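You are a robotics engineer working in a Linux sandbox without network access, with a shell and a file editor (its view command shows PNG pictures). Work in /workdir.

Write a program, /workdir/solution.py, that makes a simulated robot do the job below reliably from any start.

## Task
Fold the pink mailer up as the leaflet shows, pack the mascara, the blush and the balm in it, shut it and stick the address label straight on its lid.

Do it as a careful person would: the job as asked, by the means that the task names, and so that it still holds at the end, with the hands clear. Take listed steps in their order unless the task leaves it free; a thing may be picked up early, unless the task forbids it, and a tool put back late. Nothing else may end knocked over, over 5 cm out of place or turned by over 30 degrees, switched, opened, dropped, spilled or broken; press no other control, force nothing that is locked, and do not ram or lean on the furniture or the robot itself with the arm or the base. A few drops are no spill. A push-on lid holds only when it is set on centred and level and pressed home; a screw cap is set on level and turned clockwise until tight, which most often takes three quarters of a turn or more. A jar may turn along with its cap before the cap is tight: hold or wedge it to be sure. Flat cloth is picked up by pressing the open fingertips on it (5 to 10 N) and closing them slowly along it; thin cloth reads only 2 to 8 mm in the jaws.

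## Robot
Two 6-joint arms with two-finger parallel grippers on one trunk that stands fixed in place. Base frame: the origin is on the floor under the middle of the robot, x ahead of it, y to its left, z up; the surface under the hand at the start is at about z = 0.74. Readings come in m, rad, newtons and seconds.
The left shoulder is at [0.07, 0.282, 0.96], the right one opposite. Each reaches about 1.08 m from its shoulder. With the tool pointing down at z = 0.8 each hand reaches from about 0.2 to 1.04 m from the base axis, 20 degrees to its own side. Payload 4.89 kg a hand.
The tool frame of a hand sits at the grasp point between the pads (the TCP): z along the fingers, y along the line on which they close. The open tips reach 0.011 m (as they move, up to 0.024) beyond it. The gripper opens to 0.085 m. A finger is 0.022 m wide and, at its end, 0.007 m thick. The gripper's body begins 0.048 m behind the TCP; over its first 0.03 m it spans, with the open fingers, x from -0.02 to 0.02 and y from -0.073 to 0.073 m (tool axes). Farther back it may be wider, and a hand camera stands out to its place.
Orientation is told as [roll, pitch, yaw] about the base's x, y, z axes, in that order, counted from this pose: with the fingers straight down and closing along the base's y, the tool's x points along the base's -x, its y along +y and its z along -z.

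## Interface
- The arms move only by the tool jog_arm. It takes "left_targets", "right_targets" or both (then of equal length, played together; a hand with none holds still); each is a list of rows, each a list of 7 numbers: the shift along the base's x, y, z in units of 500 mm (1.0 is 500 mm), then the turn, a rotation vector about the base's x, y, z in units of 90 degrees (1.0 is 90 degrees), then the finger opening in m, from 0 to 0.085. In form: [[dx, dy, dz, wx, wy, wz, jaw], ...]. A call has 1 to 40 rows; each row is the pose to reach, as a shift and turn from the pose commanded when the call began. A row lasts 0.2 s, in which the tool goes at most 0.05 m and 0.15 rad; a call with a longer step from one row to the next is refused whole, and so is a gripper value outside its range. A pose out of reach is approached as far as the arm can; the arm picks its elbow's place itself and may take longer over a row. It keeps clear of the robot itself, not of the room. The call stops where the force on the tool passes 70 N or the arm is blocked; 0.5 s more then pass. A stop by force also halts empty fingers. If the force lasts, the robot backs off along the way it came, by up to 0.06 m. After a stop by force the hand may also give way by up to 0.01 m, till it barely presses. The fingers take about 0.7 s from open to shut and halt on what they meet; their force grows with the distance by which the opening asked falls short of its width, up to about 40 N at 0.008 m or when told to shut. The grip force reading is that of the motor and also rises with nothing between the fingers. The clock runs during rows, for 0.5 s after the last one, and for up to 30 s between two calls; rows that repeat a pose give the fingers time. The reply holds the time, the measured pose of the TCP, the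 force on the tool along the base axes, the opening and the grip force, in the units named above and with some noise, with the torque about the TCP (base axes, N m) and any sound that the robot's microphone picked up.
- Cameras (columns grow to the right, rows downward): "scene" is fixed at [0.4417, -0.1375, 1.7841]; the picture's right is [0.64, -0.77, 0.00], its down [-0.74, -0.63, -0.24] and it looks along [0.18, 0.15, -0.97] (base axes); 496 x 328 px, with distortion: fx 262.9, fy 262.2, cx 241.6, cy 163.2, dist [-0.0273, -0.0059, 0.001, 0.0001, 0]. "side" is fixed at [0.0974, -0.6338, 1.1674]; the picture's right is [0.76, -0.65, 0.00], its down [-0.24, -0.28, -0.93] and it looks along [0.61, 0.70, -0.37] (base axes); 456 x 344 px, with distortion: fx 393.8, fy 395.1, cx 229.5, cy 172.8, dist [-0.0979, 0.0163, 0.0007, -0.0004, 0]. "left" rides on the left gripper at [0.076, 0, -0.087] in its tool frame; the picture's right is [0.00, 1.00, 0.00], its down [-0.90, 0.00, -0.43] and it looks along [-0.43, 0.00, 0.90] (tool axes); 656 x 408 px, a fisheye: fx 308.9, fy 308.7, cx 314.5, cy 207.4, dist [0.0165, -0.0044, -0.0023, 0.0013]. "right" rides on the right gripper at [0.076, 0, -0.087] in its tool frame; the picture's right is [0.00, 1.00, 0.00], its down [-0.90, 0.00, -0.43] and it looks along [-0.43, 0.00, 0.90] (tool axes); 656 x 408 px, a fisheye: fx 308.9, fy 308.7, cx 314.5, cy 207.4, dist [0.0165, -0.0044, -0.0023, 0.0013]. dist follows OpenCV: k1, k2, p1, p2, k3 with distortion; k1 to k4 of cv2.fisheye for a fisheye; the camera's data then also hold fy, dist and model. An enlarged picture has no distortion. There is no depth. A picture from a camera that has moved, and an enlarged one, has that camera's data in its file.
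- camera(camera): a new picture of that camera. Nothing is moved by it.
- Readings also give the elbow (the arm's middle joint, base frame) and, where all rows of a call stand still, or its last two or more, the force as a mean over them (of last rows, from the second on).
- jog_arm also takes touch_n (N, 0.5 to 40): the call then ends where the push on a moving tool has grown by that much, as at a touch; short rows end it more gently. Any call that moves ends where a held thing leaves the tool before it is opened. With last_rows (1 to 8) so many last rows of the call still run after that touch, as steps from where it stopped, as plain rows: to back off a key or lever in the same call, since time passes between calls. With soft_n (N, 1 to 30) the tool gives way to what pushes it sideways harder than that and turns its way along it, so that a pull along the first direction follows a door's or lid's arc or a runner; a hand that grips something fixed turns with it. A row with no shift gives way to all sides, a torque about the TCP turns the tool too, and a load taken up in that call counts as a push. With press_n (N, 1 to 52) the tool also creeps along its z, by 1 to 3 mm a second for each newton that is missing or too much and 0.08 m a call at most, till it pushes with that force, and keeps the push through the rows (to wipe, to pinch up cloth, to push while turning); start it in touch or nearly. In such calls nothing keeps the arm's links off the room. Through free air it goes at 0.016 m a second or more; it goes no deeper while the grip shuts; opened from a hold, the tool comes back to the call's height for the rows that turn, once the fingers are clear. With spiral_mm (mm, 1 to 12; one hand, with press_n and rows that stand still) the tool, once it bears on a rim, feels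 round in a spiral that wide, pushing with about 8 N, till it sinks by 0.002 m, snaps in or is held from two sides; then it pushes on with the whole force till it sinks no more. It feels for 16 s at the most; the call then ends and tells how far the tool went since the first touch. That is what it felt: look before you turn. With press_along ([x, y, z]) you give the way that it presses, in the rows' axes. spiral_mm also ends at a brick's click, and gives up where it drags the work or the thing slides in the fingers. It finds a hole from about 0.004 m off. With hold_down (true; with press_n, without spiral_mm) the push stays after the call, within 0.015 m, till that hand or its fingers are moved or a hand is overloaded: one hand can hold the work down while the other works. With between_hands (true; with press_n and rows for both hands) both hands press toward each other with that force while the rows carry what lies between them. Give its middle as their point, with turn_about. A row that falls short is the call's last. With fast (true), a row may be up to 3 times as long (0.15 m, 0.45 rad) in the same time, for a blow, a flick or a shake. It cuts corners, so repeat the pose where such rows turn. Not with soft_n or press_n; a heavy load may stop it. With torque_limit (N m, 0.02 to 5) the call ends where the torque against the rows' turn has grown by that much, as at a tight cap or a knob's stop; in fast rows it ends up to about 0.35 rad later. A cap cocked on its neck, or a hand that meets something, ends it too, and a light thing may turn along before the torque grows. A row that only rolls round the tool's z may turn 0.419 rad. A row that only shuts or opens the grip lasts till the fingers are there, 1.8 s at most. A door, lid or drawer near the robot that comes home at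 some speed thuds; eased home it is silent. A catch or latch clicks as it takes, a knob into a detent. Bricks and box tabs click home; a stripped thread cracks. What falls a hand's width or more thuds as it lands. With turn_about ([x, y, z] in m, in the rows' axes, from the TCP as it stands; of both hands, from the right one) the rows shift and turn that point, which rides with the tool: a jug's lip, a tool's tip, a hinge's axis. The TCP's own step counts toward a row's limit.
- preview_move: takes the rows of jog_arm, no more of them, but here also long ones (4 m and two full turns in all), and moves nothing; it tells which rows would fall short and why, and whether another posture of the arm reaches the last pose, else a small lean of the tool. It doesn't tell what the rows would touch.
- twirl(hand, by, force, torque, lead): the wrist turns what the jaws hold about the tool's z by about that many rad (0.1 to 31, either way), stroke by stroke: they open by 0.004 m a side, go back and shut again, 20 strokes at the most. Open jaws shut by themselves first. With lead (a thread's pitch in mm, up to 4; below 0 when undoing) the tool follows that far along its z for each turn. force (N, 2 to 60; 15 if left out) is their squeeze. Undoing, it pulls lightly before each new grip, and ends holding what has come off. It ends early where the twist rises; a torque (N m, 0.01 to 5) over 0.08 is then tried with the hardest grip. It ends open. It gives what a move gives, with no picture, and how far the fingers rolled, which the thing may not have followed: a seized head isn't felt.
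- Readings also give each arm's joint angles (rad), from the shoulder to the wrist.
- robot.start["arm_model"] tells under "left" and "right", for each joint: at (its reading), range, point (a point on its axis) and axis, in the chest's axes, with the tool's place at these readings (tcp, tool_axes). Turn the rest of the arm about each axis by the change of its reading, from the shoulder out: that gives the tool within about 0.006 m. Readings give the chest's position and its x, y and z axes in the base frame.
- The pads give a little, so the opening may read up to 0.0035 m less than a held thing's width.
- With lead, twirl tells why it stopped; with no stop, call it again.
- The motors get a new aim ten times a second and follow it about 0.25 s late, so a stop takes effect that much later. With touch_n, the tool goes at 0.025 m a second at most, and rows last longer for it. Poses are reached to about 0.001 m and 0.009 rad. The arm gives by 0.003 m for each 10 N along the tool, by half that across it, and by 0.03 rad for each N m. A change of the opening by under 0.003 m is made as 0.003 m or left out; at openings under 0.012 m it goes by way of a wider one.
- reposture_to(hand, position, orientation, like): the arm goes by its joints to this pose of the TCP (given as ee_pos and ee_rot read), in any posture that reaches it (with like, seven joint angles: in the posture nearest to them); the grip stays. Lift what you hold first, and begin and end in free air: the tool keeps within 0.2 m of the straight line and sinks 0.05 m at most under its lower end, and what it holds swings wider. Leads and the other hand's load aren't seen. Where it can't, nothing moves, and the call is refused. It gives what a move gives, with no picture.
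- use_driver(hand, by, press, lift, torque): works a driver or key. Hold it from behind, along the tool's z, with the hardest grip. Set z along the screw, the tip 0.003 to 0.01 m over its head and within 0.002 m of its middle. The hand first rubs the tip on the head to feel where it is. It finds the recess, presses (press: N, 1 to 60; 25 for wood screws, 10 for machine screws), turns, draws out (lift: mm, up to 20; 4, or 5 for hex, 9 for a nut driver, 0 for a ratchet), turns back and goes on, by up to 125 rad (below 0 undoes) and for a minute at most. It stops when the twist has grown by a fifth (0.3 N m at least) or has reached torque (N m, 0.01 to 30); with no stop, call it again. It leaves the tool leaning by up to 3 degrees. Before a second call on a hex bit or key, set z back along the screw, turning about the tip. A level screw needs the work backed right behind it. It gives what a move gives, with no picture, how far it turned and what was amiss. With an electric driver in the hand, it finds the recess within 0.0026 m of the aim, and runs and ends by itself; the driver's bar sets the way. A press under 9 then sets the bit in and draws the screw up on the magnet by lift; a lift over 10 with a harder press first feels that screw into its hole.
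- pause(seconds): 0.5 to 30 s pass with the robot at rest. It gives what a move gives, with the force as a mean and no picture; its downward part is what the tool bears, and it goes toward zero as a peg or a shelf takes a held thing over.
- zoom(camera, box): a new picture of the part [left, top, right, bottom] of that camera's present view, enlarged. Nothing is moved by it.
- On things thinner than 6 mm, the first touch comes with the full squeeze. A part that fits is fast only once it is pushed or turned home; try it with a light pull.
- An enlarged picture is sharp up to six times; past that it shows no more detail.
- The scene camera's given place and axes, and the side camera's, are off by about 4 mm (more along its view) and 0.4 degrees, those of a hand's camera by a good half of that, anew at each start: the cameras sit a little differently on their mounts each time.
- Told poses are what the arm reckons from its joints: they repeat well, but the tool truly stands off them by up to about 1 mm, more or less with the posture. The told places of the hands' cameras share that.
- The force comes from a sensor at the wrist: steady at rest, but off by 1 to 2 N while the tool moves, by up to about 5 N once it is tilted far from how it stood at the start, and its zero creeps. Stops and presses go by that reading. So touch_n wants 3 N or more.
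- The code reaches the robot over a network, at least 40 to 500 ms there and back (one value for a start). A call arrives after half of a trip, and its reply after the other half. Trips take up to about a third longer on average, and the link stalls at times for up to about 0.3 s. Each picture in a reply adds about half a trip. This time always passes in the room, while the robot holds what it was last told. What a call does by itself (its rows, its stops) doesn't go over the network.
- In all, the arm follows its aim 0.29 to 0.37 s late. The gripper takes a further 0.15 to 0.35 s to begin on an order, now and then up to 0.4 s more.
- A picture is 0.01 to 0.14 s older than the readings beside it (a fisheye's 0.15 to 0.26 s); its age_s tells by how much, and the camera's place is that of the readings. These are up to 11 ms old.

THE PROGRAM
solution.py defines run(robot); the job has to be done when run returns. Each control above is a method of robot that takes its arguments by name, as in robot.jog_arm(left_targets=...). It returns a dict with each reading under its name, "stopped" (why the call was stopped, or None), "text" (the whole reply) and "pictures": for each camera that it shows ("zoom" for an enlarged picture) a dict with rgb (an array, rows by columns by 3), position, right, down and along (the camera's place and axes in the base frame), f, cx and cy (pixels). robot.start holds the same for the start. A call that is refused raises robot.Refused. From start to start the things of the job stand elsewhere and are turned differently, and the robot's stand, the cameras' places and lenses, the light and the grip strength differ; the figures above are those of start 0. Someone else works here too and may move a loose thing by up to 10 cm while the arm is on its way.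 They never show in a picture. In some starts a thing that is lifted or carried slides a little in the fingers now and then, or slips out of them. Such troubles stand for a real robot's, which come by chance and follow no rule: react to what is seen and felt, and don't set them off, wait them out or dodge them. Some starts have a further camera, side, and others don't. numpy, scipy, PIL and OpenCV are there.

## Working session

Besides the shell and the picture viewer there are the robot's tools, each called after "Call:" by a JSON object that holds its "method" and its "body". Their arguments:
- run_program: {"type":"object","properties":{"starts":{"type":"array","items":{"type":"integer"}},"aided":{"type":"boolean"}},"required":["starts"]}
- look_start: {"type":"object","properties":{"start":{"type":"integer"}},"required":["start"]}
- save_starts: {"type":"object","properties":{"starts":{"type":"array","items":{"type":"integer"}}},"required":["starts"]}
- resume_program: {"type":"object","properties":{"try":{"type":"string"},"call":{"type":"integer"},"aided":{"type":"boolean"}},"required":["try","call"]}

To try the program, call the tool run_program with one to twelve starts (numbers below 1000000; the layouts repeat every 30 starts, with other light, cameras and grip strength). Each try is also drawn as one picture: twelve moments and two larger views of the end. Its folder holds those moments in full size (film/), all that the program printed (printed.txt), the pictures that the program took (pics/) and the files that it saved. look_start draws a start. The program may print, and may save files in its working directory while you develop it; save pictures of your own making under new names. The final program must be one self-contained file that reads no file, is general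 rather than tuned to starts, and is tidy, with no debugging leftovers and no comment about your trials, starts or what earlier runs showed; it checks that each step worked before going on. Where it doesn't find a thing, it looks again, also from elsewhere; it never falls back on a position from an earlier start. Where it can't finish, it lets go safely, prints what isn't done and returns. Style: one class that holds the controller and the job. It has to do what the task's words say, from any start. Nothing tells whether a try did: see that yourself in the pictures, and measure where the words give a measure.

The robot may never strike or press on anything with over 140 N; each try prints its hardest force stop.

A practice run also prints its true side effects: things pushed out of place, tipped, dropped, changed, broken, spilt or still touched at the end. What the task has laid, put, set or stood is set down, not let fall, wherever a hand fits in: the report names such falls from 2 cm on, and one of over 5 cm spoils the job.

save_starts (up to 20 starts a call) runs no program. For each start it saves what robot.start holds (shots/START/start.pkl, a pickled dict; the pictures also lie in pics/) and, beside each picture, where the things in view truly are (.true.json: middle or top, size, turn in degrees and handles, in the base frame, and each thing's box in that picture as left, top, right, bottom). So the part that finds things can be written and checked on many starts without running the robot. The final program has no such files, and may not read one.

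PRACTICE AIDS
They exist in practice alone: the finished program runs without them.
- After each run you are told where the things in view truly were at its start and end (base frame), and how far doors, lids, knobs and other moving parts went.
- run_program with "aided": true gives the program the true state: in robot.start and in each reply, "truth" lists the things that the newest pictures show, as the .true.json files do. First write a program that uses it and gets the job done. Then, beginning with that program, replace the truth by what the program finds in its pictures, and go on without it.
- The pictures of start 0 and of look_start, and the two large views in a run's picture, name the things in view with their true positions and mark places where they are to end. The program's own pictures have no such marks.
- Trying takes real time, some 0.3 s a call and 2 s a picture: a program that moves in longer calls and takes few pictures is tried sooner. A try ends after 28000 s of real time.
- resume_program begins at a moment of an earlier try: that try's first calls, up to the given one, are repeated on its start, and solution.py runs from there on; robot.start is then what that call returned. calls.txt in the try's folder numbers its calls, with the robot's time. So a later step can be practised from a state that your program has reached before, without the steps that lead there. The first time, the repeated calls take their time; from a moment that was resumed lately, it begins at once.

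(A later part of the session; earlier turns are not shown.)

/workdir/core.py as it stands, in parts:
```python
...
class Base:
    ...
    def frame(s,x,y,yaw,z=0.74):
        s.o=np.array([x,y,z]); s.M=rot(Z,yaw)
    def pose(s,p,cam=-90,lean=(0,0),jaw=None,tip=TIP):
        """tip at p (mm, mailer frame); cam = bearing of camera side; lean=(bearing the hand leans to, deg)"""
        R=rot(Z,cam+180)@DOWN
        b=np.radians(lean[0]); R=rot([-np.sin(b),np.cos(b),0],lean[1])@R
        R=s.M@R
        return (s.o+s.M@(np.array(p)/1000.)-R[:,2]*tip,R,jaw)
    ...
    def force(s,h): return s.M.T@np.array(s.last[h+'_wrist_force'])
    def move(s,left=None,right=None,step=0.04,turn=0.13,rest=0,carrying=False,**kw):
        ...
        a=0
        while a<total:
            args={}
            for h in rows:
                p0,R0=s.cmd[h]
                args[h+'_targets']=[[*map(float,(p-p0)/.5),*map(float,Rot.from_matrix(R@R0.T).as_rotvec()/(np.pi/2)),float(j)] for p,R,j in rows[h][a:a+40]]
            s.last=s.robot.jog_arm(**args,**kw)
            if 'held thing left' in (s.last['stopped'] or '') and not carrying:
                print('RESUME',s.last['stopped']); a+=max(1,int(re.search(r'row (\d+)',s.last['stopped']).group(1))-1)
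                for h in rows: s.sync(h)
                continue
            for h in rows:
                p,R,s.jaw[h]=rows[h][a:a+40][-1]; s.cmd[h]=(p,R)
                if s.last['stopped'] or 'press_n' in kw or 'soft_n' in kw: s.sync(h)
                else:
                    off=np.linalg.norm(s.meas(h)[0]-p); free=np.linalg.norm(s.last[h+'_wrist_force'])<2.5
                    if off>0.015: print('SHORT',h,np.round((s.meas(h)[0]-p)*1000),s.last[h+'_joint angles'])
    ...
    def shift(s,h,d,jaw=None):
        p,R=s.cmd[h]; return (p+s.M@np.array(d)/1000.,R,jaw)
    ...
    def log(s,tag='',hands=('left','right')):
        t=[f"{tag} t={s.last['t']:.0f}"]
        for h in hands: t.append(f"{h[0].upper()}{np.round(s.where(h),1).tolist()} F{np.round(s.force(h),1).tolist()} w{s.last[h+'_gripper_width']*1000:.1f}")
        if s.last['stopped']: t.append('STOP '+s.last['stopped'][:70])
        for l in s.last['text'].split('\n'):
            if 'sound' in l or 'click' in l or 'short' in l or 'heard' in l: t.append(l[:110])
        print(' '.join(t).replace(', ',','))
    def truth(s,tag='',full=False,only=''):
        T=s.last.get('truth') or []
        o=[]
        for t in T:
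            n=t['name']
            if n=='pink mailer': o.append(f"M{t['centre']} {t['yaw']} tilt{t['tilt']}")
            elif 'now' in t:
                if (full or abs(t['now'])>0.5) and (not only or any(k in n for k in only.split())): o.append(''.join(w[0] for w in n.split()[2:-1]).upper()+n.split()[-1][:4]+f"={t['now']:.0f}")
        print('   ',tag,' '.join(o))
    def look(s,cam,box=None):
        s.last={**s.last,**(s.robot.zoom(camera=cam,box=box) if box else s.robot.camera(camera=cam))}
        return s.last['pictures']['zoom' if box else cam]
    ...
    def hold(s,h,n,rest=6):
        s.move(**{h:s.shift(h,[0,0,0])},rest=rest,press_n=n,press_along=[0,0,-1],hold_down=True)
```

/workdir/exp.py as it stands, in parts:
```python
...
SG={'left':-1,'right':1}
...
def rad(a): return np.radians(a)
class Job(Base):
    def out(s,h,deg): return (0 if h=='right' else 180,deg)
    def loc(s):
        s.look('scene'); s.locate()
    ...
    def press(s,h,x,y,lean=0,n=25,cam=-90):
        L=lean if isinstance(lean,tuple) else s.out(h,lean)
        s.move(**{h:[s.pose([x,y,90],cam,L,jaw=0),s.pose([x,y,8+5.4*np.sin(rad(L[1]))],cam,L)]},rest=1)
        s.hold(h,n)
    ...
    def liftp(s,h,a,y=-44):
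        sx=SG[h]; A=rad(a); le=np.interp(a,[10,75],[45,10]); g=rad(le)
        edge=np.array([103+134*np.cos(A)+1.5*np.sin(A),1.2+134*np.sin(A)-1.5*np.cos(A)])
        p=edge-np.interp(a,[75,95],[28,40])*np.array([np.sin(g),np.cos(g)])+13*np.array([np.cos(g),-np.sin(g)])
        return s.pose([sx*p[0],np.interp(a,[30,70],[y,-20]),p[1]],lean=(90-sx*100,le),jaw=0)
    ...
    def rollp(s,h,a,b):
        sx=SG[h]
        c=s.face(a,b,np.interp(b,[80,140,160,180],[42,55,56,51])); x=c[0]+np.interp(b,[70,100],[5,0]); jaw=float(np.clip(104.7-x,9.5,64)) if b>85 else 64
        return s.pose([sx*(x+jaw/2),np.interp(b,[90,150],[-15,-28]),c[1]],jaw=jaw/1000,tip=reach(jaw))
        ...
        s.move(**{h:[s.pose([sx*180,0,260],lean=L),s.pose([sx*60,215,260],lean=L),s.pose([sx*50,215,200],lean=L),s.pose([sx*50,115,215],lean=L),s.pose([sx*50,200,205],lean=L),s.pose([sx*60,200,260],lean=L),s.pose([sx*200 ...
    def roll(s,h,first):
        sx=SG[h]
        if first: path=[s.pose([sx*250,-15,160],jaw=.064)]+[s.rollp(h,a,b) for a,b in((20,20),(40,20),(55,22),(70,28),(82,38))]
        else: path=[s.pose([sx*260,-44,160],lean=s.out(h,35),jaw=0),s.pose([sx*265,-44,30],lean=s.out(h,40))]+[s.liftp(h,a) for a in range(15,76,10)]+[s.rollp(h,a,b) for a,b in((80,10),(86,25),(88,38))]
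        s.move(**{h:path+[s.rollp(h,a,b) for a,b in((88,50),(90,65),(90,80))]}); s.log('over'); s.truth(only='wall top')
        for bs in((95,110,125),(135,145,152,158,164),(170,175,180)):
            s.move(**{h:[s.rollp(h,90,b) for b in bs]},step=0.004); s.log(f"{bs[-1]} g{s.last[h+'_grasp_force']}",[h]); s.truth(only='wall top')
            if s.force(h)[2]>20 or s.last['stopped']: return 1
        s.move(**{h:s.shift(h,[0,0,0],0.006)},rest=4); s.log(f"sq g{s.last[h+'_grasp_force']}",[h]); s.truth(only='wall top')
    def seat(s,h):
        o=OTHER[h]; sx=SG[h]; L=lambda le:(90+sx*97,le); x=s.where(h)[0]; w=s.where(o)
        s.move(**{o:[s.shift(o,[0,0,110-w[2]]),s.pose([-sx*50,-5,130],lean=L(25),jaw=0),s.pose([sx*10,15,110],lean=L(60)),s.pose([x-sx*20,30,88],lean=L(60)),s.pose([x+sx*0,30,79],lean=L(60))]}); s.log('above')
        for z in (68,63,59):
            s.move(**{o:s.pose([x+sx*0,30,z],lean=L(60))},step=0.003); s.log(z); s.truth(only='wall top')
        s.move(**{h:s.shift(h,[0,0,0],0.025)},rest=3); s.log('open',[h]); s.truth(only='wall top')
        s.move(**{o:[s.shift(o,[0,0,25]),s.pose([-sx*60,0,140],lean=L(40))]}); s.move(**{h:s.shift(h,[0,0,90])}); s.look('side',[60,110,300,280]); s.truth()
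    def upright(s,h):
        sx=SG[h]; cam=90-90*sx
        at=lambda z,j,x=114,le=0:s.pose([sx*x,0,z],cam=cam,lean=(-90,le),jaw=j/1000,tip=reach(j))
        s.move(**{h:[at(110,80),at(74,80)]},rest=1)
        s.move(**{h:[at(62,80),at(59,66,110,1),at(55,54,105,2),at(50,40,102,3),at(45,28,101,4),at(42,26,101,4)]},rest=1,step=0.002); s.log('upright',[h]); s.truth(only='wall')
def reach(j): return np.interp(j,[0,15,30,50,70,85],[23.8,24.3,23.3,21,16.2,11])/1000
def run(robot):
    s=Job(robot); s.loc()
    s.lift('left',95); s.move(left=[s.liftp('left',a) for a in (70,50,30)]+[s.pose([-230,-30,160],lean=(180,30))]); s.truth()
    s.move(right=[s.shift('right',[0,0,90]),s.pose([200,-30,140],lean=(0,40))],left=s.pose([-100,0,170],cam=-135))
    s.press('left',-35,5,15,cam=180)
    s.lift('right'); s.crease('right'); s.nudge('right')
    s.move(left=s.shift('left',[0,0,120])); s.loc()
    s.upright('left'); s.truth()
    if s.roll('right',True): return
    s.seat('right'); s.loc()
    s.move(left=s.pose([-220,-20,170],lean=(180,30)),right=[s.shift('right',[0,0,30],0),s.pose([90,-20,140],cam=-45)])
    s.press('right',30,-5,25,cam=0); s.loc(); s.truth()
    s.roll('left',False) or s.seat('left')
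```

Call:
{"method": "resume_program", "body": {"try": "027_start0", "call": 77, "aided": true}}

```text
start 0: the program ran to its end; ended at 276 s after 50 calls; force stops 0; side effects: gv box on the floor; picture: runs/044_start0/film.png
truly, at the start (base frame, m): pink mailer middle [0.607, 0.121, 0.741], turned -96.0 degrees; mascara middle [0.802, 0.377, 0.749], turned -144.0 degrees; pink mailer inside top [0.611, 0.12, 0.743], turned -96.0 degrees; blush middle [0.52, 0.375, 0.748], turned -165.0 degrees; balm middle [0.535, -0.276, 0.748], turned 145.0 degrees; address label middle [0.731, -0.249, 0.815], turned -53.0 degrees; pink mailer left inner wall middle [0.629, 0.324, 0.741], turned to 0.0 degrees (shut 90.0, open 0.0); pink mailer left wall top middle [0.626, 0.29, 0.741], turned to 0.0 degrees (shut 90.0, open 0.0); pink mailer left back ear middle [0.712, 0.237, 0.741], turned to 0.0 degrees (shut 90.0, open 0.0); pink mailer left outer wall middle [0.622, 0.255, 0.741], turned to 0.0 degrees (shut 90.0, open 0.0); pink mailer right inner wall middle [0.585, -0.082, 0.741], turned to 0.0 degrees (shut 90.0, open 0.0); pink mailer right wall top middle [0.589, -0.048, 0.741], turned to 0.0 degrees (shut 90.0, open 0.0); label feeder middle [0.759, -0.229, 0.777], turned -53.0 degrees; pink mailer left lid wing middle [0.804, 0.215, 0.741], turned to 0.0 degrees (shut 90.0, open 0.0); pink mailer right outer wall middle [0.592, -0.013, 0.741], turned to 0.0 degrees (shut 90.0, open 0.0); pink mailer left front ear middle [0.53, 0.257, 0.741], turned to -0.0 degrees (shut 90.0, open 0.0)
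truly, at the end (base frame, m): pink mailer middle [0.665, 0.266, 0.002], turned 130.0 degrees; mascara middle [0.802, 0.377, 0.749], turned -144.0 degrees; pink mailer inside top [0.662, 0.263, 0.003], turned 130.0 degrees; blush middle [0.52, 0.375, 0.748], turned -165.0 degrees; balm middle [0.535, -0.276, 0.748], turned 145.0 degrees; address label middle [0.731, -0.249, 0.815], turned -53.0 degrees; label feeder middle [0.759, -0.229, 0.777], turned -53.0 degrees
truly, parts that move: pink mailer left inner wall turns from 90 (shut) to 0 (open) degrees: 0 at the start, 0 to 6.9 on the way, 1.4 at the end; pink mailer left wall top turns from 90 (shut) to 0 (open) degrees: 0 at the start, 0 to 7.8 on the way, 1.3 at the end; pink mailer left back ear turns from 90 (shut) to 0 (open) degrees: 0 at the start, 0 to 98.3 on the way, 69.7 at the end; pink mailer left outer wall turns from 90 (shut) to 0 (open) degrees: 0 at the start, 0 to 94.3 on the way, 43.7 at the end; pink mailer right inner wall turns from 90 (shut) to 0 (open) degrees: 0 at the start, 0 to 28.2 on the way, 9.9 at the end; pink mailer right wall top turns from 90 (shut) to 0 (open) degrees: 0 at the start, 0 to 33.9 on the way, 14 at the end; pink mailer left lid wing turns from 90 (shut) to 0 (open) degrees: 0 at the start, 0 to 15.6 on the way, 12.1 at the end; pink mailer right outer wall turns from 90 (shut) to 0 (open) degrees: 0 at the start, 0 to 99.7 on the way, 20.6 at the end
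 0.742] -92.0 tilt3 ROwall=17 RWtop=14 RIwall=10 Bwall=67 Fwall=92
63 t=227 L[99.7,30.7,62.8] F[-0.6,0.3,-2.5] w0.0 R[99.8,-27.6,13.1] F[0.7,-0.7,3.6] w35.1
     M[0.453, 0.092, 0.742] -92.0 tilt3 ROwall=17 RWtop=14 RIwall=10 Bwall=67 Fwall=92
59 t=228 L[99.9,30.4,58.8] F[-0.8,0.8,-2.3] w0.0 R[99.8,-27.6,13.1] F[0.3,-0.6,3.3] w35.1
     M[0.453, 0.092, 0.742] -92.0 tilt3 ROwall=17 RWtop=14 RIwall=10 Bwall=67 Fwall=92
open t=235 R[99.8,-27.6,13.1] F[0.2,-0.4,3.1] w35.1
     M[0.453, 0.092, 0.742] -92.0 tilt3 ROwall=17 RWtop=14 RIwall=10 Bwall=67 Fwall=92
     M[0.443, 0.083, 0.785] -91.0 tilt31 RFear=93 ROwall=18 LFear=72 RWtop=14 RBear=68 RIwall=10 Fwall=58 LOwall=32 LWtop=1 LBear=70
RESUME stopped in row 6 (right hand): the held thing left the tool; the commanded pose is now the measured one
     M[0.419, 0.09, 0.715] -96.0 tilt42 Bwall=-41 RBear=68 ROwall=21 RFear=70 Fwall=64 RWtop=14 RIwall=10 LBear=70 LIwall=1
over t=252 L[-92.0,-15.7,71.4] F[-0.2,-0.4,0.2] w63.6 R[34.1,20.7,-6.7] F[-1.6,-10.4,24.5] w36.0
     M[0.42, 0.09, 0.714] -96.0 tilt43 Bwall=-46 LWtop=1 LOwall=45 LIwall=1 ROwall=21 Fwall=64
125 g0.0 t=255 L[-78.8,-22.6,32.5] F[-0.3,-0.2,0.4] w51.7
     M[0.42, 0.09, 0.714] -96.0 tilt43 Bwall=-46 LOwall=45 LWtop=1 LIwall=1 ROwall=21 Fwall=64
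164 g0.0 t=258 L[-92.6,-28.6,11.3] F[0.3,-0.6,-0.2] w24.4
     M[0.419, 0.09, 0.714] -96.0 tilt43 LOwall=45 LWtop=1 Bwall=-46 LIwall=1 ROwall=21 Fwall=64
180 g0.0 t=259 L[-99.8,-28.2,13.0] F[0.0,-0.4,-0.4] w9.2
     M[0.419, 0.09, 0.714] -96.0 tilt43 LOwall=45 LWtop=1 Bwall=-46 LIwall=1 ROwall=21 Fwall=64
sq g0.1 t=261 L[-100.2,-28.5,13.5] F[0.3,-0.6,-0.3] w6.4
     M[0.419, 0.09, 0.714] -96.0 tilt43 LOwall=45 LWtop=1 Bwall=-46 LIwall=1 ROwall=21 Fwall=64
RESUME stopped in row 3 (right hand): the held thing left the tool; the commanded pose is now the measured one
above t=267 L[-100.5,-28.3,12.9] F[-2.3,-1.3,-0.6] w6.4 R[-99.0,30.0,79.3] F[1.2,0.3,0.7] w35.6 heard: thud,thud,thud
68 t=268 L[-100.1,-28.2,12.8] F[-2.0,-0.0,-1.1] w6.4 R[-99.2,29.8,67.8] F[0.5,-0.5,1.0] w35.6
     M[0.665, 0.266, 0.002] 130.0 tilt0
63 t=270 L[-100.0,-28.0,13.1] F[-1.9,-0.2,-0.1] w6.4 R[-99.6,29.7,63.2] F[0.7,-0.2,0.0] w35.6
     M[0.665, 0.266, 0.002] 130.0 tilt0
59 t=271 L[-100.0,-28.2,13.3] F[-0.3,-0.1,-0.2] w6.4 R[-99.9,29.7,58.8] F[-1.6,-0.2,0.3] w36.0
     M[0.665, 0.266, 0.002] 130.0 tilt0
open t=273 L[-100.0,-28.2,13.3] F[-0.3,-0.0,0.0] w25.2
     M[0.665, 0.266, 0.002] 130.0 tilt0
     M[0.665, 0.266, 0.002] 130.0 tilt0
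```

```bash
cd /workdir; d=$(ls -d runs/* | tail -1); head -32 $d/printed.txt | sed 's/  */ /g' | cut -c1-200
```

```text
lift t=160 L[-98.1,-20.1,93.3] F[-2.0,0.0,-0.2] w0.0
 M[0.459, 0.092, 0.741] -89.0 tilt0 LIwall=7 LWtop=8 Bwall=60 LOwall=94 Fwall=62
 M[0.459, 0.092, 0.741] -89.0 tilt0 Bwall=60 RBear=68 RFear=72 Fwall=62 LIwall=1 lid=-1 LBear=70
lift t=178 R[148.1,-19.6,100.0] F[1.3,0.2,0.4] w0.0
 M[0.46, 0.092, 0.741] -88.0 tilt0 RIwall=8 RWtop=8 Bwall=59 LOwall=44 Fwall=62 ROwall=67 LWtop=1
creased t=181 R[58.1,-19.9,79.5] F[-0.1,0.6,4.5] w0.0
 M[0.46, 0.092, 0.741] -88.0 tilt0 RIwall=28 RWtop=34 ROwall=100 Bwall=59 LOwall=44 Fwall=62
 nudged M[0.46, 0.092, 0.741] -88.0 tilt0 Bwall=67 LOwall=40 Fwall=70 LWtop=1 LIwall=1
upright t=202 L[-100.8,0.8,46.4] F[0.1,-1.0,12.9] w27.6
 M[0.46, 0.092, 0.742] -88.0 tilt0 LOwall=31 LWtop=1 LIwall=1 Fwall=90 Bwall=90
 M[0.46, 0.092, 0.742] -88.0 tilt0 LFear=85 LBear=85 LOwall=31 LWtop=1 LLwing=12 LIwall=1 Fwall=90 Bwall=90 lid=-2
over t=205 L[-100.8,1.0,46.1] F[0.7,-0.4,12.6] w27.6 R[92.5,-15.6,71.1] F[0.4,-0.0,0.1] w64.0
 M[0.459, 0.092, 0.742] -88.0 tilt0 LOwall=30 LWtop=1 LIwall=1 ROwall=6
125 g0.8 t=209 R[78.9,-21.9,33.0] F[-0.0,1.6,3.8] w54.7
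 M[0.458, 0.092, 0.742] -89.0 tilt1 LOwall=27 LWtop=1 ROwall=5 LIwall=1 Fwall=91
164 g14.5 t=211 R[92.5,-25.8,15.6] F[1.9,2.6,11.2] w35.1
 M[0.455, 0.092, 0.742] -91.0 tilt2 ROwall=5 LOwall=27 LWtop=1 RWtop=14 LIwall=1
180 g13.5 t=213 R[100.0,-26.9,14.5] F[0.3,1.3,4.6] w35.1
 M[0.454, 0.092, 0.742] -92.0 tilt2 ROwall=5 LOwall=27 LWtop=1 RWtop=14 LIwall=1
sq g13.2 t=219 R[100.1,-27.1,14.4] F[0.7,0.7,4.8] w35.1
 M[0.453, 0.092, 0.742] -92.0 tilt2 ROwall=5 LOwall=27 LWtop=1 RWtop=14 LIwall=1
above t=225 L[99.6,29.7,78.8] F[-0.8,0.3,-2.8] w0.0 R[100.0,-27.5,13.1] F[-0.1,-0.2,2.7] w35.1
68 t=226 L[100.3,29.9,67.9] F[-0.7,0.6,-2.3] w0.0 R[99.9,-27.6,13.1] F[0.4,-0.5,3.6] w35.1
 M[0.453, 0.092, 0.742] -92.0 tilt3 ROwall=17 RWtop=14 RIwall=10 Bwall=67 Fwall=92
63 t=227 L[99.7,30.7,62.8] F[-0.6,0.3,-2.5] w0.0 R[99.8,-27.6,13.1] F[0.7,-0.7,3.6] w35.1
 M[0.453, 0.092, 0.742] -92.0 tilt3 ROwall=17 RWtop=14 RIwall=10 Bwall=67 Fwall=92
59 t=228 L[99.9,30.4,58.8] F[-0.8,0.8,-2.3] w0.0 R[99.8,-27.6,13.1] F[0.3,-0.6,3.3] w35.1
 M[0.453, 0.092, 0.742] -92.0 tilt3 ROwall=17 RWtop=14 RIwall=10 Bwall=67 Fwall=92
open t=235 R[99.8,-27.6,13.1] F[0.2,-0.4,3.1] w35.1
 M[0.453, 0.092, 0.742] -92.0 tilt3 ROwall=17 RWtop=14 RIwall=10 Bwall=67 Fwall=92
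 M[0.443, 0.083, 0.785] -91.0 tilt31 RFear=93 ROwall=18 LFear=72 RWtop=14 RBear=68 RIwall=10 Fwall=58 LOwall=32 LWtop=1 LBear=70
RESUME stopped in row 6 (right hand): the held thing left the tool; the commanded pose is now the measured one
```

```bash
cd /workdir; python3 - <<'E'
src=open('exp.py').read()
a=src.index("    def roll(s,h,first):"); b=src.index("        for bs in((95")
src=src[:a]+'''    def over(s,h):
        sx=SG[h]
        path=[s.pose([sx*260,-44,160],lean=s.out(h,35),jaw=0),s.pose([sx*270,-44,30],lean=s.out(h,40))]+[s.liftp(h,a) for a in range(10,76,10)]
        s.move(**{h:path+[s.rollp(h,a,b) for a,b in((80,15),(86,28),(88,40),(88,52),(90,65),(90,80))]}); s.log('over'); s.truth(only='wall top')
    def roll(s,h):
'''+src[b:]
src=src.replace("if s.force(h)[2]>20 or s.last['stopped']: return 1","if s.force(h)[2]>8 or s.last['stopped'] or (bs[-1]==125 and s.last[h+'_grasp_force']>5): return 1")
src=src.replace("""        for z in (68,63,59):
            s.move(**{o:s.pose([x+sx*0,30,z],lean=L(60))},step=0.003); s.log(z); s.truth(only='wall top')
""","""        for z in (63,58):
            s.move(**{o:s.pose([x+sx*0,30,z],lean=L(60))},step=0.003); s.log(z); s.truth(only='wall top')
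""")
src=src[:src.index("def run(robot)")]+'''def run(robot):
    s=Job(robot); s.frame(.460,.092,-88)
    s.over('right')
    s.move(left=s.shift('left',[0,0,110]))
    s.upright('left')
    if s.roll('right'): return
    s.seat('right'); s.loc()
    if [t['now'] for t in s.last['truth'] if 'right wall top' in t['name']][0]<80: return
    s.move(left=s.pose([-220,-20,190],lean=(180,30)),right=[s.shift('right',[0,0,30],0),s.pose([90,-20,140],cam=-45)])
    s.press('right',30,-5,25,cam=0); s.loc(); s.truth()
    s.over('left'); s.roll('left') or s.seat('left')
'''
open('exp.py','w').write(src)
c=open('core.py').read()
c=c.replace("""o.append(f"M{t['centre']} {t['yaw']} tilt{t['tilt']}")""","""o.append(f"M{t['centre'][0]*1000:.0f},{t['centre'][1]*1000:.0f},{t['yaw']:.0f}"+(f" tilt{t['tilt']}" if t['tilt'] else ''))""").replace("print('   ',tag,' '.join(o))","print(' ',tag,' '.join(o))").replace("print('RESUME',s.last['stopped'])","print('RESUME')")
open('core.py','w').write(c)
E
cat core.py exp.py > solution.py; sed -n 78,96p runs/044_start0/calls.txt | tr '\n' ';'
```

```text
78 152.1 s camera;79 155.3 s jog_arm;80 160.0 s jog_arm;81 162.8 s jog_arm;82 166.3 s jog_arm;83 169.2 s jog_arm;84 171.4 s jog_arm;85 174.3 s jog_arm;86 178.2 s jog_arm;87 180.9 s jog_arm;88 183.1 s jog_arm;89 186.8 s jog_arm;90 193.5 s jog_arm;91 194.9 s jog_arm;92 195.0 s camera;93 196.8 s jog_arm;94 201.5 s jog_arm;95 204.8 s jog_arm;96 208.8 s jog_arm;
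```

Call:
{"method": "resume_program", "body": {"try": "044_start0", "call": 90, "aided": true}}

```text
start 0: the program ran to its end; ended at 273 s after 35 calls; force stops 0; side effects: none; picture: runs/045_start0/film.png
truly, at the start (base frame, m): pink mailer middle [0.607, 0.121, 0.741], turned -96.0 degrees; mascara middle [0.802, 0.377, 0.749], turned -144.0 degrees; pink mailer inside top [0.611, 0.12, 0.743], turned -96.0 degrees; blush middle [0.52, 0.375, 0.748], turned -165.0 degrees; balm middle [0.535, -0.276, 0.748], turned 145.0 degrees; address label middle [0.731, -0.249, 0.815], turned -53.0 degrees; pink mailer left inner wall middle [0.629, 0.324, 0.741], turned to 0.0 degrees (shut 90.0, open 0.0); pink mailer left wall top middle [0.626, 0.29, 0.741], turned to 0.0 degrees (shut 90.0, open 0.0); pink mailer left back ear middle [0.712, 0.237, 0.741], turned to 0.0 degrees (shut 90.0, open 0.0); pink mailer left outer wall middle [0.622, 0.255, 0.741], turned to 0.0 degrees (shut 90.0, open 0.0); pink mailer right inner wall middle [0.585, -0.082, 0.741], turned to 0.0 degrees (shut 90.0, open 0.0); pink mailer right wall top middle [0.589, -0.048, 0.741], turned to 0.0 degrees (shut 90.0, open 0.0); label feeder middle [0.759, -0.229, 0.777], turned -53.0 degrees; pink mailer left lid wing middle [0.804, 0.215, 0.741], turned to 0.0 degrees (shut 90.0, open 0.0); pink mailer right outer wall middle [0.592, -0.013, 0.741], turned to 0.0 degrees (shut 90.0, open 0.0); pink mailer left front ear middle [0.53, 0.257, 0.741], turned to -0.0 degrees (shut 90.0, open 0.0)
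truly, at the end (base frame, m): pink mailer middle [0.469, 0.098, 0.741], turned -85.0 degrees; mascara middle [0.802, 0.377, 0.749], turned -144.0 degrees; pink mailer inside top [0.473, 0.098, 0.743], turned -85.0 degrees; blush middle [0.52, 0.375, 0.748], turned -165.0 degrees; balm middle [0.535, -0.276, 0.748], turned 145.0 degrees; address label middle [0.731, -0.249, 0.815], turned -53.0 degrees; pink mailer left wall top middle [0.46, 0.198, 0.805], turned to 82.1 degrees (shut 90.0, open 0.0); pink mailer right wall top middle [0.478, -0.002, 0.805], turned to 88.2 degrees (shut 90.0, open 0.0); pink mailer right lid wing middle [0.545, -0.011, 0.865], turned to 0.4 degrees (shut 90.0, open 0.0); pink mailer left lid wing middle [0.52, 0.218, 0.866], turned to 12.0 degrees (shut 90.0, open 0.0); pink mailer left front ear middle [0.426, 0.194, 0.772], turned to 89.5 degrees (shut 90.0, open 0.0); pink mailer left inner wall middle [0.461, 0.194, 0.774], turned to 97.2 degrees (shut 90.0, open 0.0); pink mailer left outer wall middle [0.46, 0.201, 0.773], turned to 89.6 degrees (shut 90.0, open 0.0); pink mailer left back ear middle [0.495, 0.201, 0.772], turned to 89.5 degrees (shut 90.0, open 0.0); pink mailer right inner wall middle [0.478, 0.002, 0.774], turned to 91.2 degrees (shut 90.0, open 0.0); pink mailer lid middle [0.535, 0.104, 0.864], turned to -1.5 degrees (shut 90.0, open 0.0)
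truly, parts that move: pink mailer left inner wall turns from 90 (shut) to 0 (open) degrees: 0 at the start, 0 to 108.7 on the way, 97.2 at the end; pink mailer left wall top turns from 90 (shut) to 0 (open) degrees: 0 at the start, 0 to 99.3 on the way, 82.1 at the end; pink mailer left back ear turns from 90 (shut) to 0 (open) degrees: 0 at the start, 0 to 98.3 on the way, 89.5 at the end; pink mailer left outer wall turns from 90 (shut) to 0 (open) degrees: 0 at the start, 0 to 94.3 on the way, 89.6 at the end; pink mailer right inner wall turns from 90 (shut) to 0 (open) degrees: 0 at the start, 0 to 109.3 on the way, 91.2 at the end; pink mailer right wall top turns from 90 (shut) to 0 (open) degrees: 0 at the start, 0 to 98.8 on the way, 88.2 at the end; pink mailer left lid wing turns from 90 (shut) to 0 (open) degrees: 0 at the start, 0 to 15.6 on the way, 12 at the end; pink mailer right outer wall turns from 90 (shut) to 0 (open) degrees: 0 at the start, 0 to 99.7 on the way, 89.5 at the end
1
RESUME
164 g4.8 t=217 R[91.3,-27.4,11.9] F[-3.9,-0.4,2.6] w26.7
   M459,92,-88 RIwall=63 ROwall=89 RWtop=98 LOwall=25 LWtop=1
180 g9.6 t=218 R[100.5,-27.4,14.1] F[0.5,-0.8,3.1] w12.0
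   M459,90,-88 RIwall=108 ROwall=90 RWtop=70 LOwall=22 LWtop=1
sq g26.8 t=220 R[101.1,-27.5,14.0] F[1.0,0.3,2.9] w9.2
   M459,91,-88 RIwall=109 ROwall=90 RWtop=71 LOwall=23 LWtop=1
above t=225 L[100.9,30.1,80.5] F[-1.1,0.2,-2.1] w0.0 R[100.3,-27.9,13.9] F[-1.7,-0.2,2.8] w9.2
63 t=227 L[100.3,31.0,71.2] F[-0.4,-0.3,15.2] w0.0 R[100.2,-27.8,13.9] F[-0.6,1.1,2.8] w9.2
   M459,91,-88 RIwall=109 ROwall=90 RWtop=71 Bwall=84 Fwall=88
58 t=228 L[100.2,30.9,70.3] F[-1.1,1.5,27.1] w0.0 R[100.4,-27.8,13.7] F[-0.7,1.8,1.2] w9.2
   M459,91,-88 RIwall=106 ROwall=90 RWtop=74 Bwall=84 Fwall=88
open t=230 R[100.1,-28.2,12.9] F[0.0,0.0,-0.2] w25.2 heard: click,click
   M459,91,-88 RIwall=92 ROwall=90 RWtop=89 Bwall=84 Fwall=86
   M460,91,-89 RWtop=88 LLwing=12 RFear=90 RIwall=91 ROwall=90 RBear=90 lid=-2 Tflap=1 LFear=76
   M460,91,-89 RIwall=91 ROwall=90 RFear=90 RWtop=88 Fwall=86 RBear=90 Bwall=85 lid=-2 LFear=76
over t=247 L[-91.7,-14.6,73.5] F[-2.1,-0.6,1.8] w64.8 R[30.3,-4.7,6.8] F[0.8,-5.2,24.7] w0.0
   M460,91,-89 LWtop=60 LIwall=13 RIwall=91 ROwall=90 LOwall=90 RWtop=88 Fwall=87
125 g1.2 t=250 L[-78.4,-22.3,34.4] F[-0.7,0.4,3.1] w51.9
   M460,91,-89 LIwall=21 LWtop=99 LOwall=90 RIwall=91 ROwall=90 RWtop=88 Fwall=87
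RESUME
164 g6.6 t=254 L[-91.8,-27.9,13.2] F[-1.1,-0.3,4.8] w26.5
   M460,91,-89 LIwall=64 LOwall=89 LWtop=98 RIwall=91 ROwall=90 RWtop=88 Fwall=87
180 g11.9 t=256 L[-98.4,-27.7,14.7] F[5.2,0.0,4.6] w13.6
   M460,91,-89 LIwall=105 LOwall=90 LWtop=70 RIwall=91 ROwall=90 RWtop=88 Fwall=87
sq g12.7 t=258 L[-100.5,-27.7,14.8] F[-1.3,-0.2,4.5] w9.2
   M460,91,-89 LIwall=109 LOwall=90 LWtop=71 RIwall=91 ROwall=90 RWtop=88 Fwall=87
above t=263 L[-100.6,-27.3,14.6] F[-2.2,1.2,5.2] w9.7 R[-99.8,29.2,70.1] F[2.5,-1.1,2.9] w0.0
63 t=265 L[-101.4,-27.2,13.7] F[-6.3,1.4,2.1] w10.4 R[-98.0,30.5,55.3] F[5.8,0.2,5.3] w0.0 heard: click,click
   M466,94,-86 tilt1 LIwall=98 LOwall=90 LWtop=82 Bwall=87 Fwall=88
58 t=266 L[-101.4,-27.2,13.7] F[-6.0,1.2,2.4] w10.4 R[-98.8,30.0,50.4] F[6.0,-0.3,5.1] w0.0
   M467,94,-86 LIwall=98 LOwall=90 LWtop=82 Bwall=88 Fwall=88 RIwall=91
open t=270 L[-103.8,-27.4,13.6] F[-0.2,-0.2,-0.3] w24.8
   M469,98,-85 LIwall=97 LOwall=90 LWtop=82 Bwall=89 Fwall=89 RIwall=91
   M469,98,-85 LWtop=82 RWtop=88 LLwing=12 LFear=90 LIwall=97 LOwall=90 LBear=90 RIwall=91 lid=-2
```

```bash
cd /workdir
python3 - <<'E'
src=open('exp.py').read()
src=src[:src.index("def reach(j)")]+'''    def item(s,name):
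        t=[t for t in s.last['truth'] if t['name']==name][0]; return t
    def pinch(s,h,y=0,z=38):
        sx=SG[h]; at=lambda z,j:s.pose([sx*99.7,y,z],jaw=j)
        s.move(**{h:[at(130,.035),at(z,.035)]}); s.move(**{h:at(z,0)},rest=2); s.log('pinch',[h])
    def carry(s,h,x,y,yaw):
        p,R=s.cmd[h]; q=s.M.T@(p-s.o); Q=s.M.T@R; s.frame(x,y,yaw)
        s.move(**{h:(s.o+s.M@q,s.M@Q,None)},step=0.02,rest=1); s.log('carried',[h])
    def pack(s,h,t,w,x):
        keep=s.o,s.M; yaw=t['yaw']
        if t['name']=='balm': yaw=0
        yaw=(yaw+90)%180-90
        s.frame(*t['centre'][:2],yaw-90)
        at=lambda z,j:s.pose([0,0,z],jaw=j/1000,tip=reach(j))
        s.move(**{h:[at(150,w+24),at(7,w+24)]}); s.move(**{h:at(7,w-2.5)},rest=3); s.log(f"grip {s.last[h+'_grasp_force']}",[h])
        s.move(**{h:at(140,w-2.5)}); s.o,s.M=keep
        le=abs(x)/55*13; L=(0 if x<0 else 180,le)
        put=lambda z,j:s.pose([x,-3,z],lean=L,jaw=j/1000,tip=reach(j))
        z=2.7+7+w/2*np.sin(rad(le))+0.5
        s.move(**{h:[put(140,w-2.5),put(40,w-2.5)]}); s.move(**{h:put(z,w-2.5)},step=0.015,rest=1); s.log('put',[h])
        s.move(**{h:put(z,w+5)},rest=2); s.move(**{h:[put(130,w+5)]}); s.log('out',[h])
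def reach(j): return np.interp(j,[0,15,30,50,70,85],[23.8,24.3,23.3,21,16.2,11])/1000
def run(robot):
    s=Job(robot); s.loc(); T={t['name']:t for t in s.last['truth']}; print([ (k,v['size']) for k,v in T.items() if 'pink' not in k])
    s.move(right=s.pose([230,-20,200]))
    s.pinch('left'); s.carry('left',0.64,0.06,-90)
    s.move(left=s.shift('left',[0,0,0],.035),rest=2); s.move(left=s.shift('left',[0,0,110])); s.loc(); s.truth()
    s.pack('left',dict(name='blush',centre=[.52,.375],yaw=-165),44,-4)
    s.pack('left',dict(name='mascara',centre=[.802,.377],yaw=-144),32,-55)
    s.move(left=s.pose([-230,-20,200]))
    s.pack('right',dict(name='balm',centre=[.535,-.276],yaw=0),44,54)
    s.look('right'); s.truth(); print([(t['name'],t['centre']) for t in s.last['truth'] if 'pink' not in t['name']])
'''
open('exp.py','w').write(src)
E
cat core.py exp.py > solution.py; tail -2 runs/045_start0/calls.txt
```

```text
124 272.8 s jog_arm
125 272.9 s zoom
```

Call:
{"method": "resume_program", "body": {"try": "045_start0", "call": 125, "aided": true}}

```text
start 0: the program ran to its end; ended at 331 s after 32 calls; force stops 1, the hardest at 100 N; side effects: balm was let fall 4 cm into its place; picture: runs/046_start0/film.png
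truly, at the start (base frame, m): pink mailer middle [0.607, 0.121, 0.741], turned -96.0 degrees; mascara middle [0.802, 0.377, 0.749], turned -144.0 degrees; pink mailer inside top [0.611, 0.12, 0.743], turned -96.0 degrees; blush middle [0.52, 0.375, 0.748], turned -165.0 degrees; balm middle [0.535, -0.276, 0.748], turned 145.0 degrees; address label middle [0.731, -0.249, 0.815], turned -53.0 degrees; pink mailer left inner wall middle [0.629, 0.324, 0.741], turned to 0.0 degrees (shut 90.0, open 0.0); pink mailer left wall top middle [0.626, 0.29, 0.741], turned to 0.0 degrees (shut 90.0, open 0.0); pink mailer left back ear middle [0.712, 0.237, 0.741], turned to 0.0 degrees (shut 90.0, open 0.0); pink mailer left outer wall middle [0.622, 0.255, 0.741], turned to 0.0 degrees (shut 90.0, open 0.0); pink mailer right inner wall middle [0.585, -0.082, 0.741], turned to 0.0 degrees (shut 90.0, open 0.0); pink mailer right wall top middle [0.589, -0.048, 0.741], turned to 0.0 degrees (shut 90.0, open 0.0); label feeder middle [0.759, -0.229, 0.777], turned -53.0 degrees; pink mailer left lid wing middle [0.804, 0.215, 0.741], turned to 0.0 degrees (shut 90.0, open 0.0); pink mailer right outer wall middle [0.592, -0.013, 0.741], turned to 0.0 degrees (shut 90.0, open 0.0); pink mailer left front ear middle [0.53, 0.257, 0.741], turned to -0.0 degrees (shut 90.0, open 0.0)
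truly, at the end (base frame, m): pink mailer middle [0.641, 0.093, 0.741], turned -89.0 degrees; mascara middle [0.636, 0.15, 0.752], turned -176.0 degrees; pink mailer inside top [0.645, 0.094, 0.743], turned -89.0 degrees; blush middle [0.645, 0.103, 0.751], turned 177.0 degrees; balm middle [0.643, 0.014, 0.765], turned 32.0 degrees; address label middle [0.731, -0.249, 0.815], turned -53.0 degrees; pink mailer right lid wing middle [0.706, -0.02, 0.865], turned to 0.4 degrees (shut 90.0, open 0.0); pink mailer right wall top middle [0.643, -0.007, 0.804], turned to 92.4 degrees (shut 90.0, open 0.0); pink mailer lid middle [0.704, 0.095, 0.864], turned to -0.2 degrees (shut 90.0, open 0.0); pink mailer right inner wall middle [0.643, -0.003, 0.773], turned to 86.9 degrees (shut 90.0, open 0.0); pink mailer right outer wall middle [0.643, -0.01, 0.773], turned to 89.6 degrees (shut 90.0, open 0.0); pink mailer right front ear middle [0.609, -0.007, 0.772], turned to 89.5 degrees (shut 90.0, open 0.0); pink mailer right back ear middle [0.677, -0.006, 0.772], turned to 89.5 degrees (shut 90.0, open 0.0); pink mailer tuck flap middle [0.705, 0.095, 0.952], turned to 0.4 degrees (shut 90.0, open 0.0); pink mailer left lid wing middle [0.696, 0.21, 0.865], turned to 12.1 degrees (shut 90.0, open 0.0); pink mailer front wall middle [0.579, 0.092, 0.773], turned to 89.2 degrees (shut 90.0, open 0.0)
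truly, parts that move: pink mailer left inner wall turns from 90 (shut) to 0 (open) degrees: 0 at the start, 0 to 108.7 on the way, 96.9 at the end; pink mailer left wall top turns from 90 (shut) to 0 (open) degrees: 0 at the start, 0 to 99.3 on the way, 82.4 at the end; pink mailer left back ear turns from 90 (shut) to 0 (open) degrees: 0 at the start, 0 to 90 on the way, 89.5 at the end; pink mailer left outer wall turns from 90 (shut) to 0 (open) degrees: 0 at the start, 0 to 90.4 on the way, 89.6 at the end; pink mailer right inner wall turns from 90 (shut) to 0 (open) degrees: 0 at the start, 0 to 109.3 on the way, 86.9 at the end; pink mailer right wall top turns from 90 (shut) to 0 (open) degrees: 0 at the start, 0 to 98.8 on the way, 92.4 at the end; pink mailer left lid wing turns from 90 (shut) to 0 (open) degrees: 0 at the start, 0 to 15.6 on the way, 12.1 at the end; pink mailer right outer wall turns from 90 (shut) to 0 (open) degrees: 0 at the start, 0 to 93.1 on the way, 89.6 at the end
[('mascara', [0.095, 0.032, 0.018]), ('blush', [0.066, 0.044, 0.017]), ('balm', [0.044, 0.044, 0.016]), ('address label', [0.091, 0.096, 0.0])]
pinch t=279 L[-99.6,-0.1,37.7] F[-0.2,-0.1,0.4] w9.7
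carried t=282 L[-99.7,0.4,37.6] F[-0.5,-0.6,-0.3] w9.7
   M641,59,-90 LLwing=12 LWtop=82 Tflap=1 lid=-1 LIwall=97 LOwall=90 LFear=90 LBear=90 Bwall=89 Fwall=89 RWtop=88
grip 7.5 t=289 L[0.1,0.2,5.2] F[-0.4,-0.2,-0.3] w43.5
put t=295 L[-4.1,-2.6,8.5] F[-0.3,-0.2,-0.3] w43.5
out t=298 L[-4.0,-2.5,126.7] F[-0.1,-0.3,-0.4] w49.1
grip 7.8 t=304 L[-0.3,0.1,6.6] F[-0.2,-0.3,-0.2] w31.6
put t=311 L[-53.5,-1.6,22.9] F[-0.1,-2.9,24.3] w32.3
RESUME
out t=316 L[-55.1,-3.3,128.1] F[-0.2,-0.6,0.0] w36.8
grip 18.0 t=321 R[0.4,-0.6,4.7] F[0.2,-0.3,-0.5] w44.0
SHORT right [ 1.  2. 19.] [0.527, 0.796, 0.0, 1.286, 1.97, 1.792, 0.545]
put t=328 R[51.4,1.1,58.2] F[-0.5,0.2,6.3] w40.0 STOP stopped in row 3 (right hand): the force on the tool passed its limit 
out t=330 R[56.3,-3.6,124.0] F[0.2,-0.4,-0.4] w51.2
   M641,93,-89 RWtop=92 RIwall=87 ROwall=90 RFear=90 RBear=90 LLwing=12 Fwall=89
[('mascara', [0.636, 0.15, 0.752]), ('blush', [0.645, 0.103, 0.751]), ('balm', [0.643, 0.014, 0.765]), ('address label', [0.731, -0.249, 0.815])]
```

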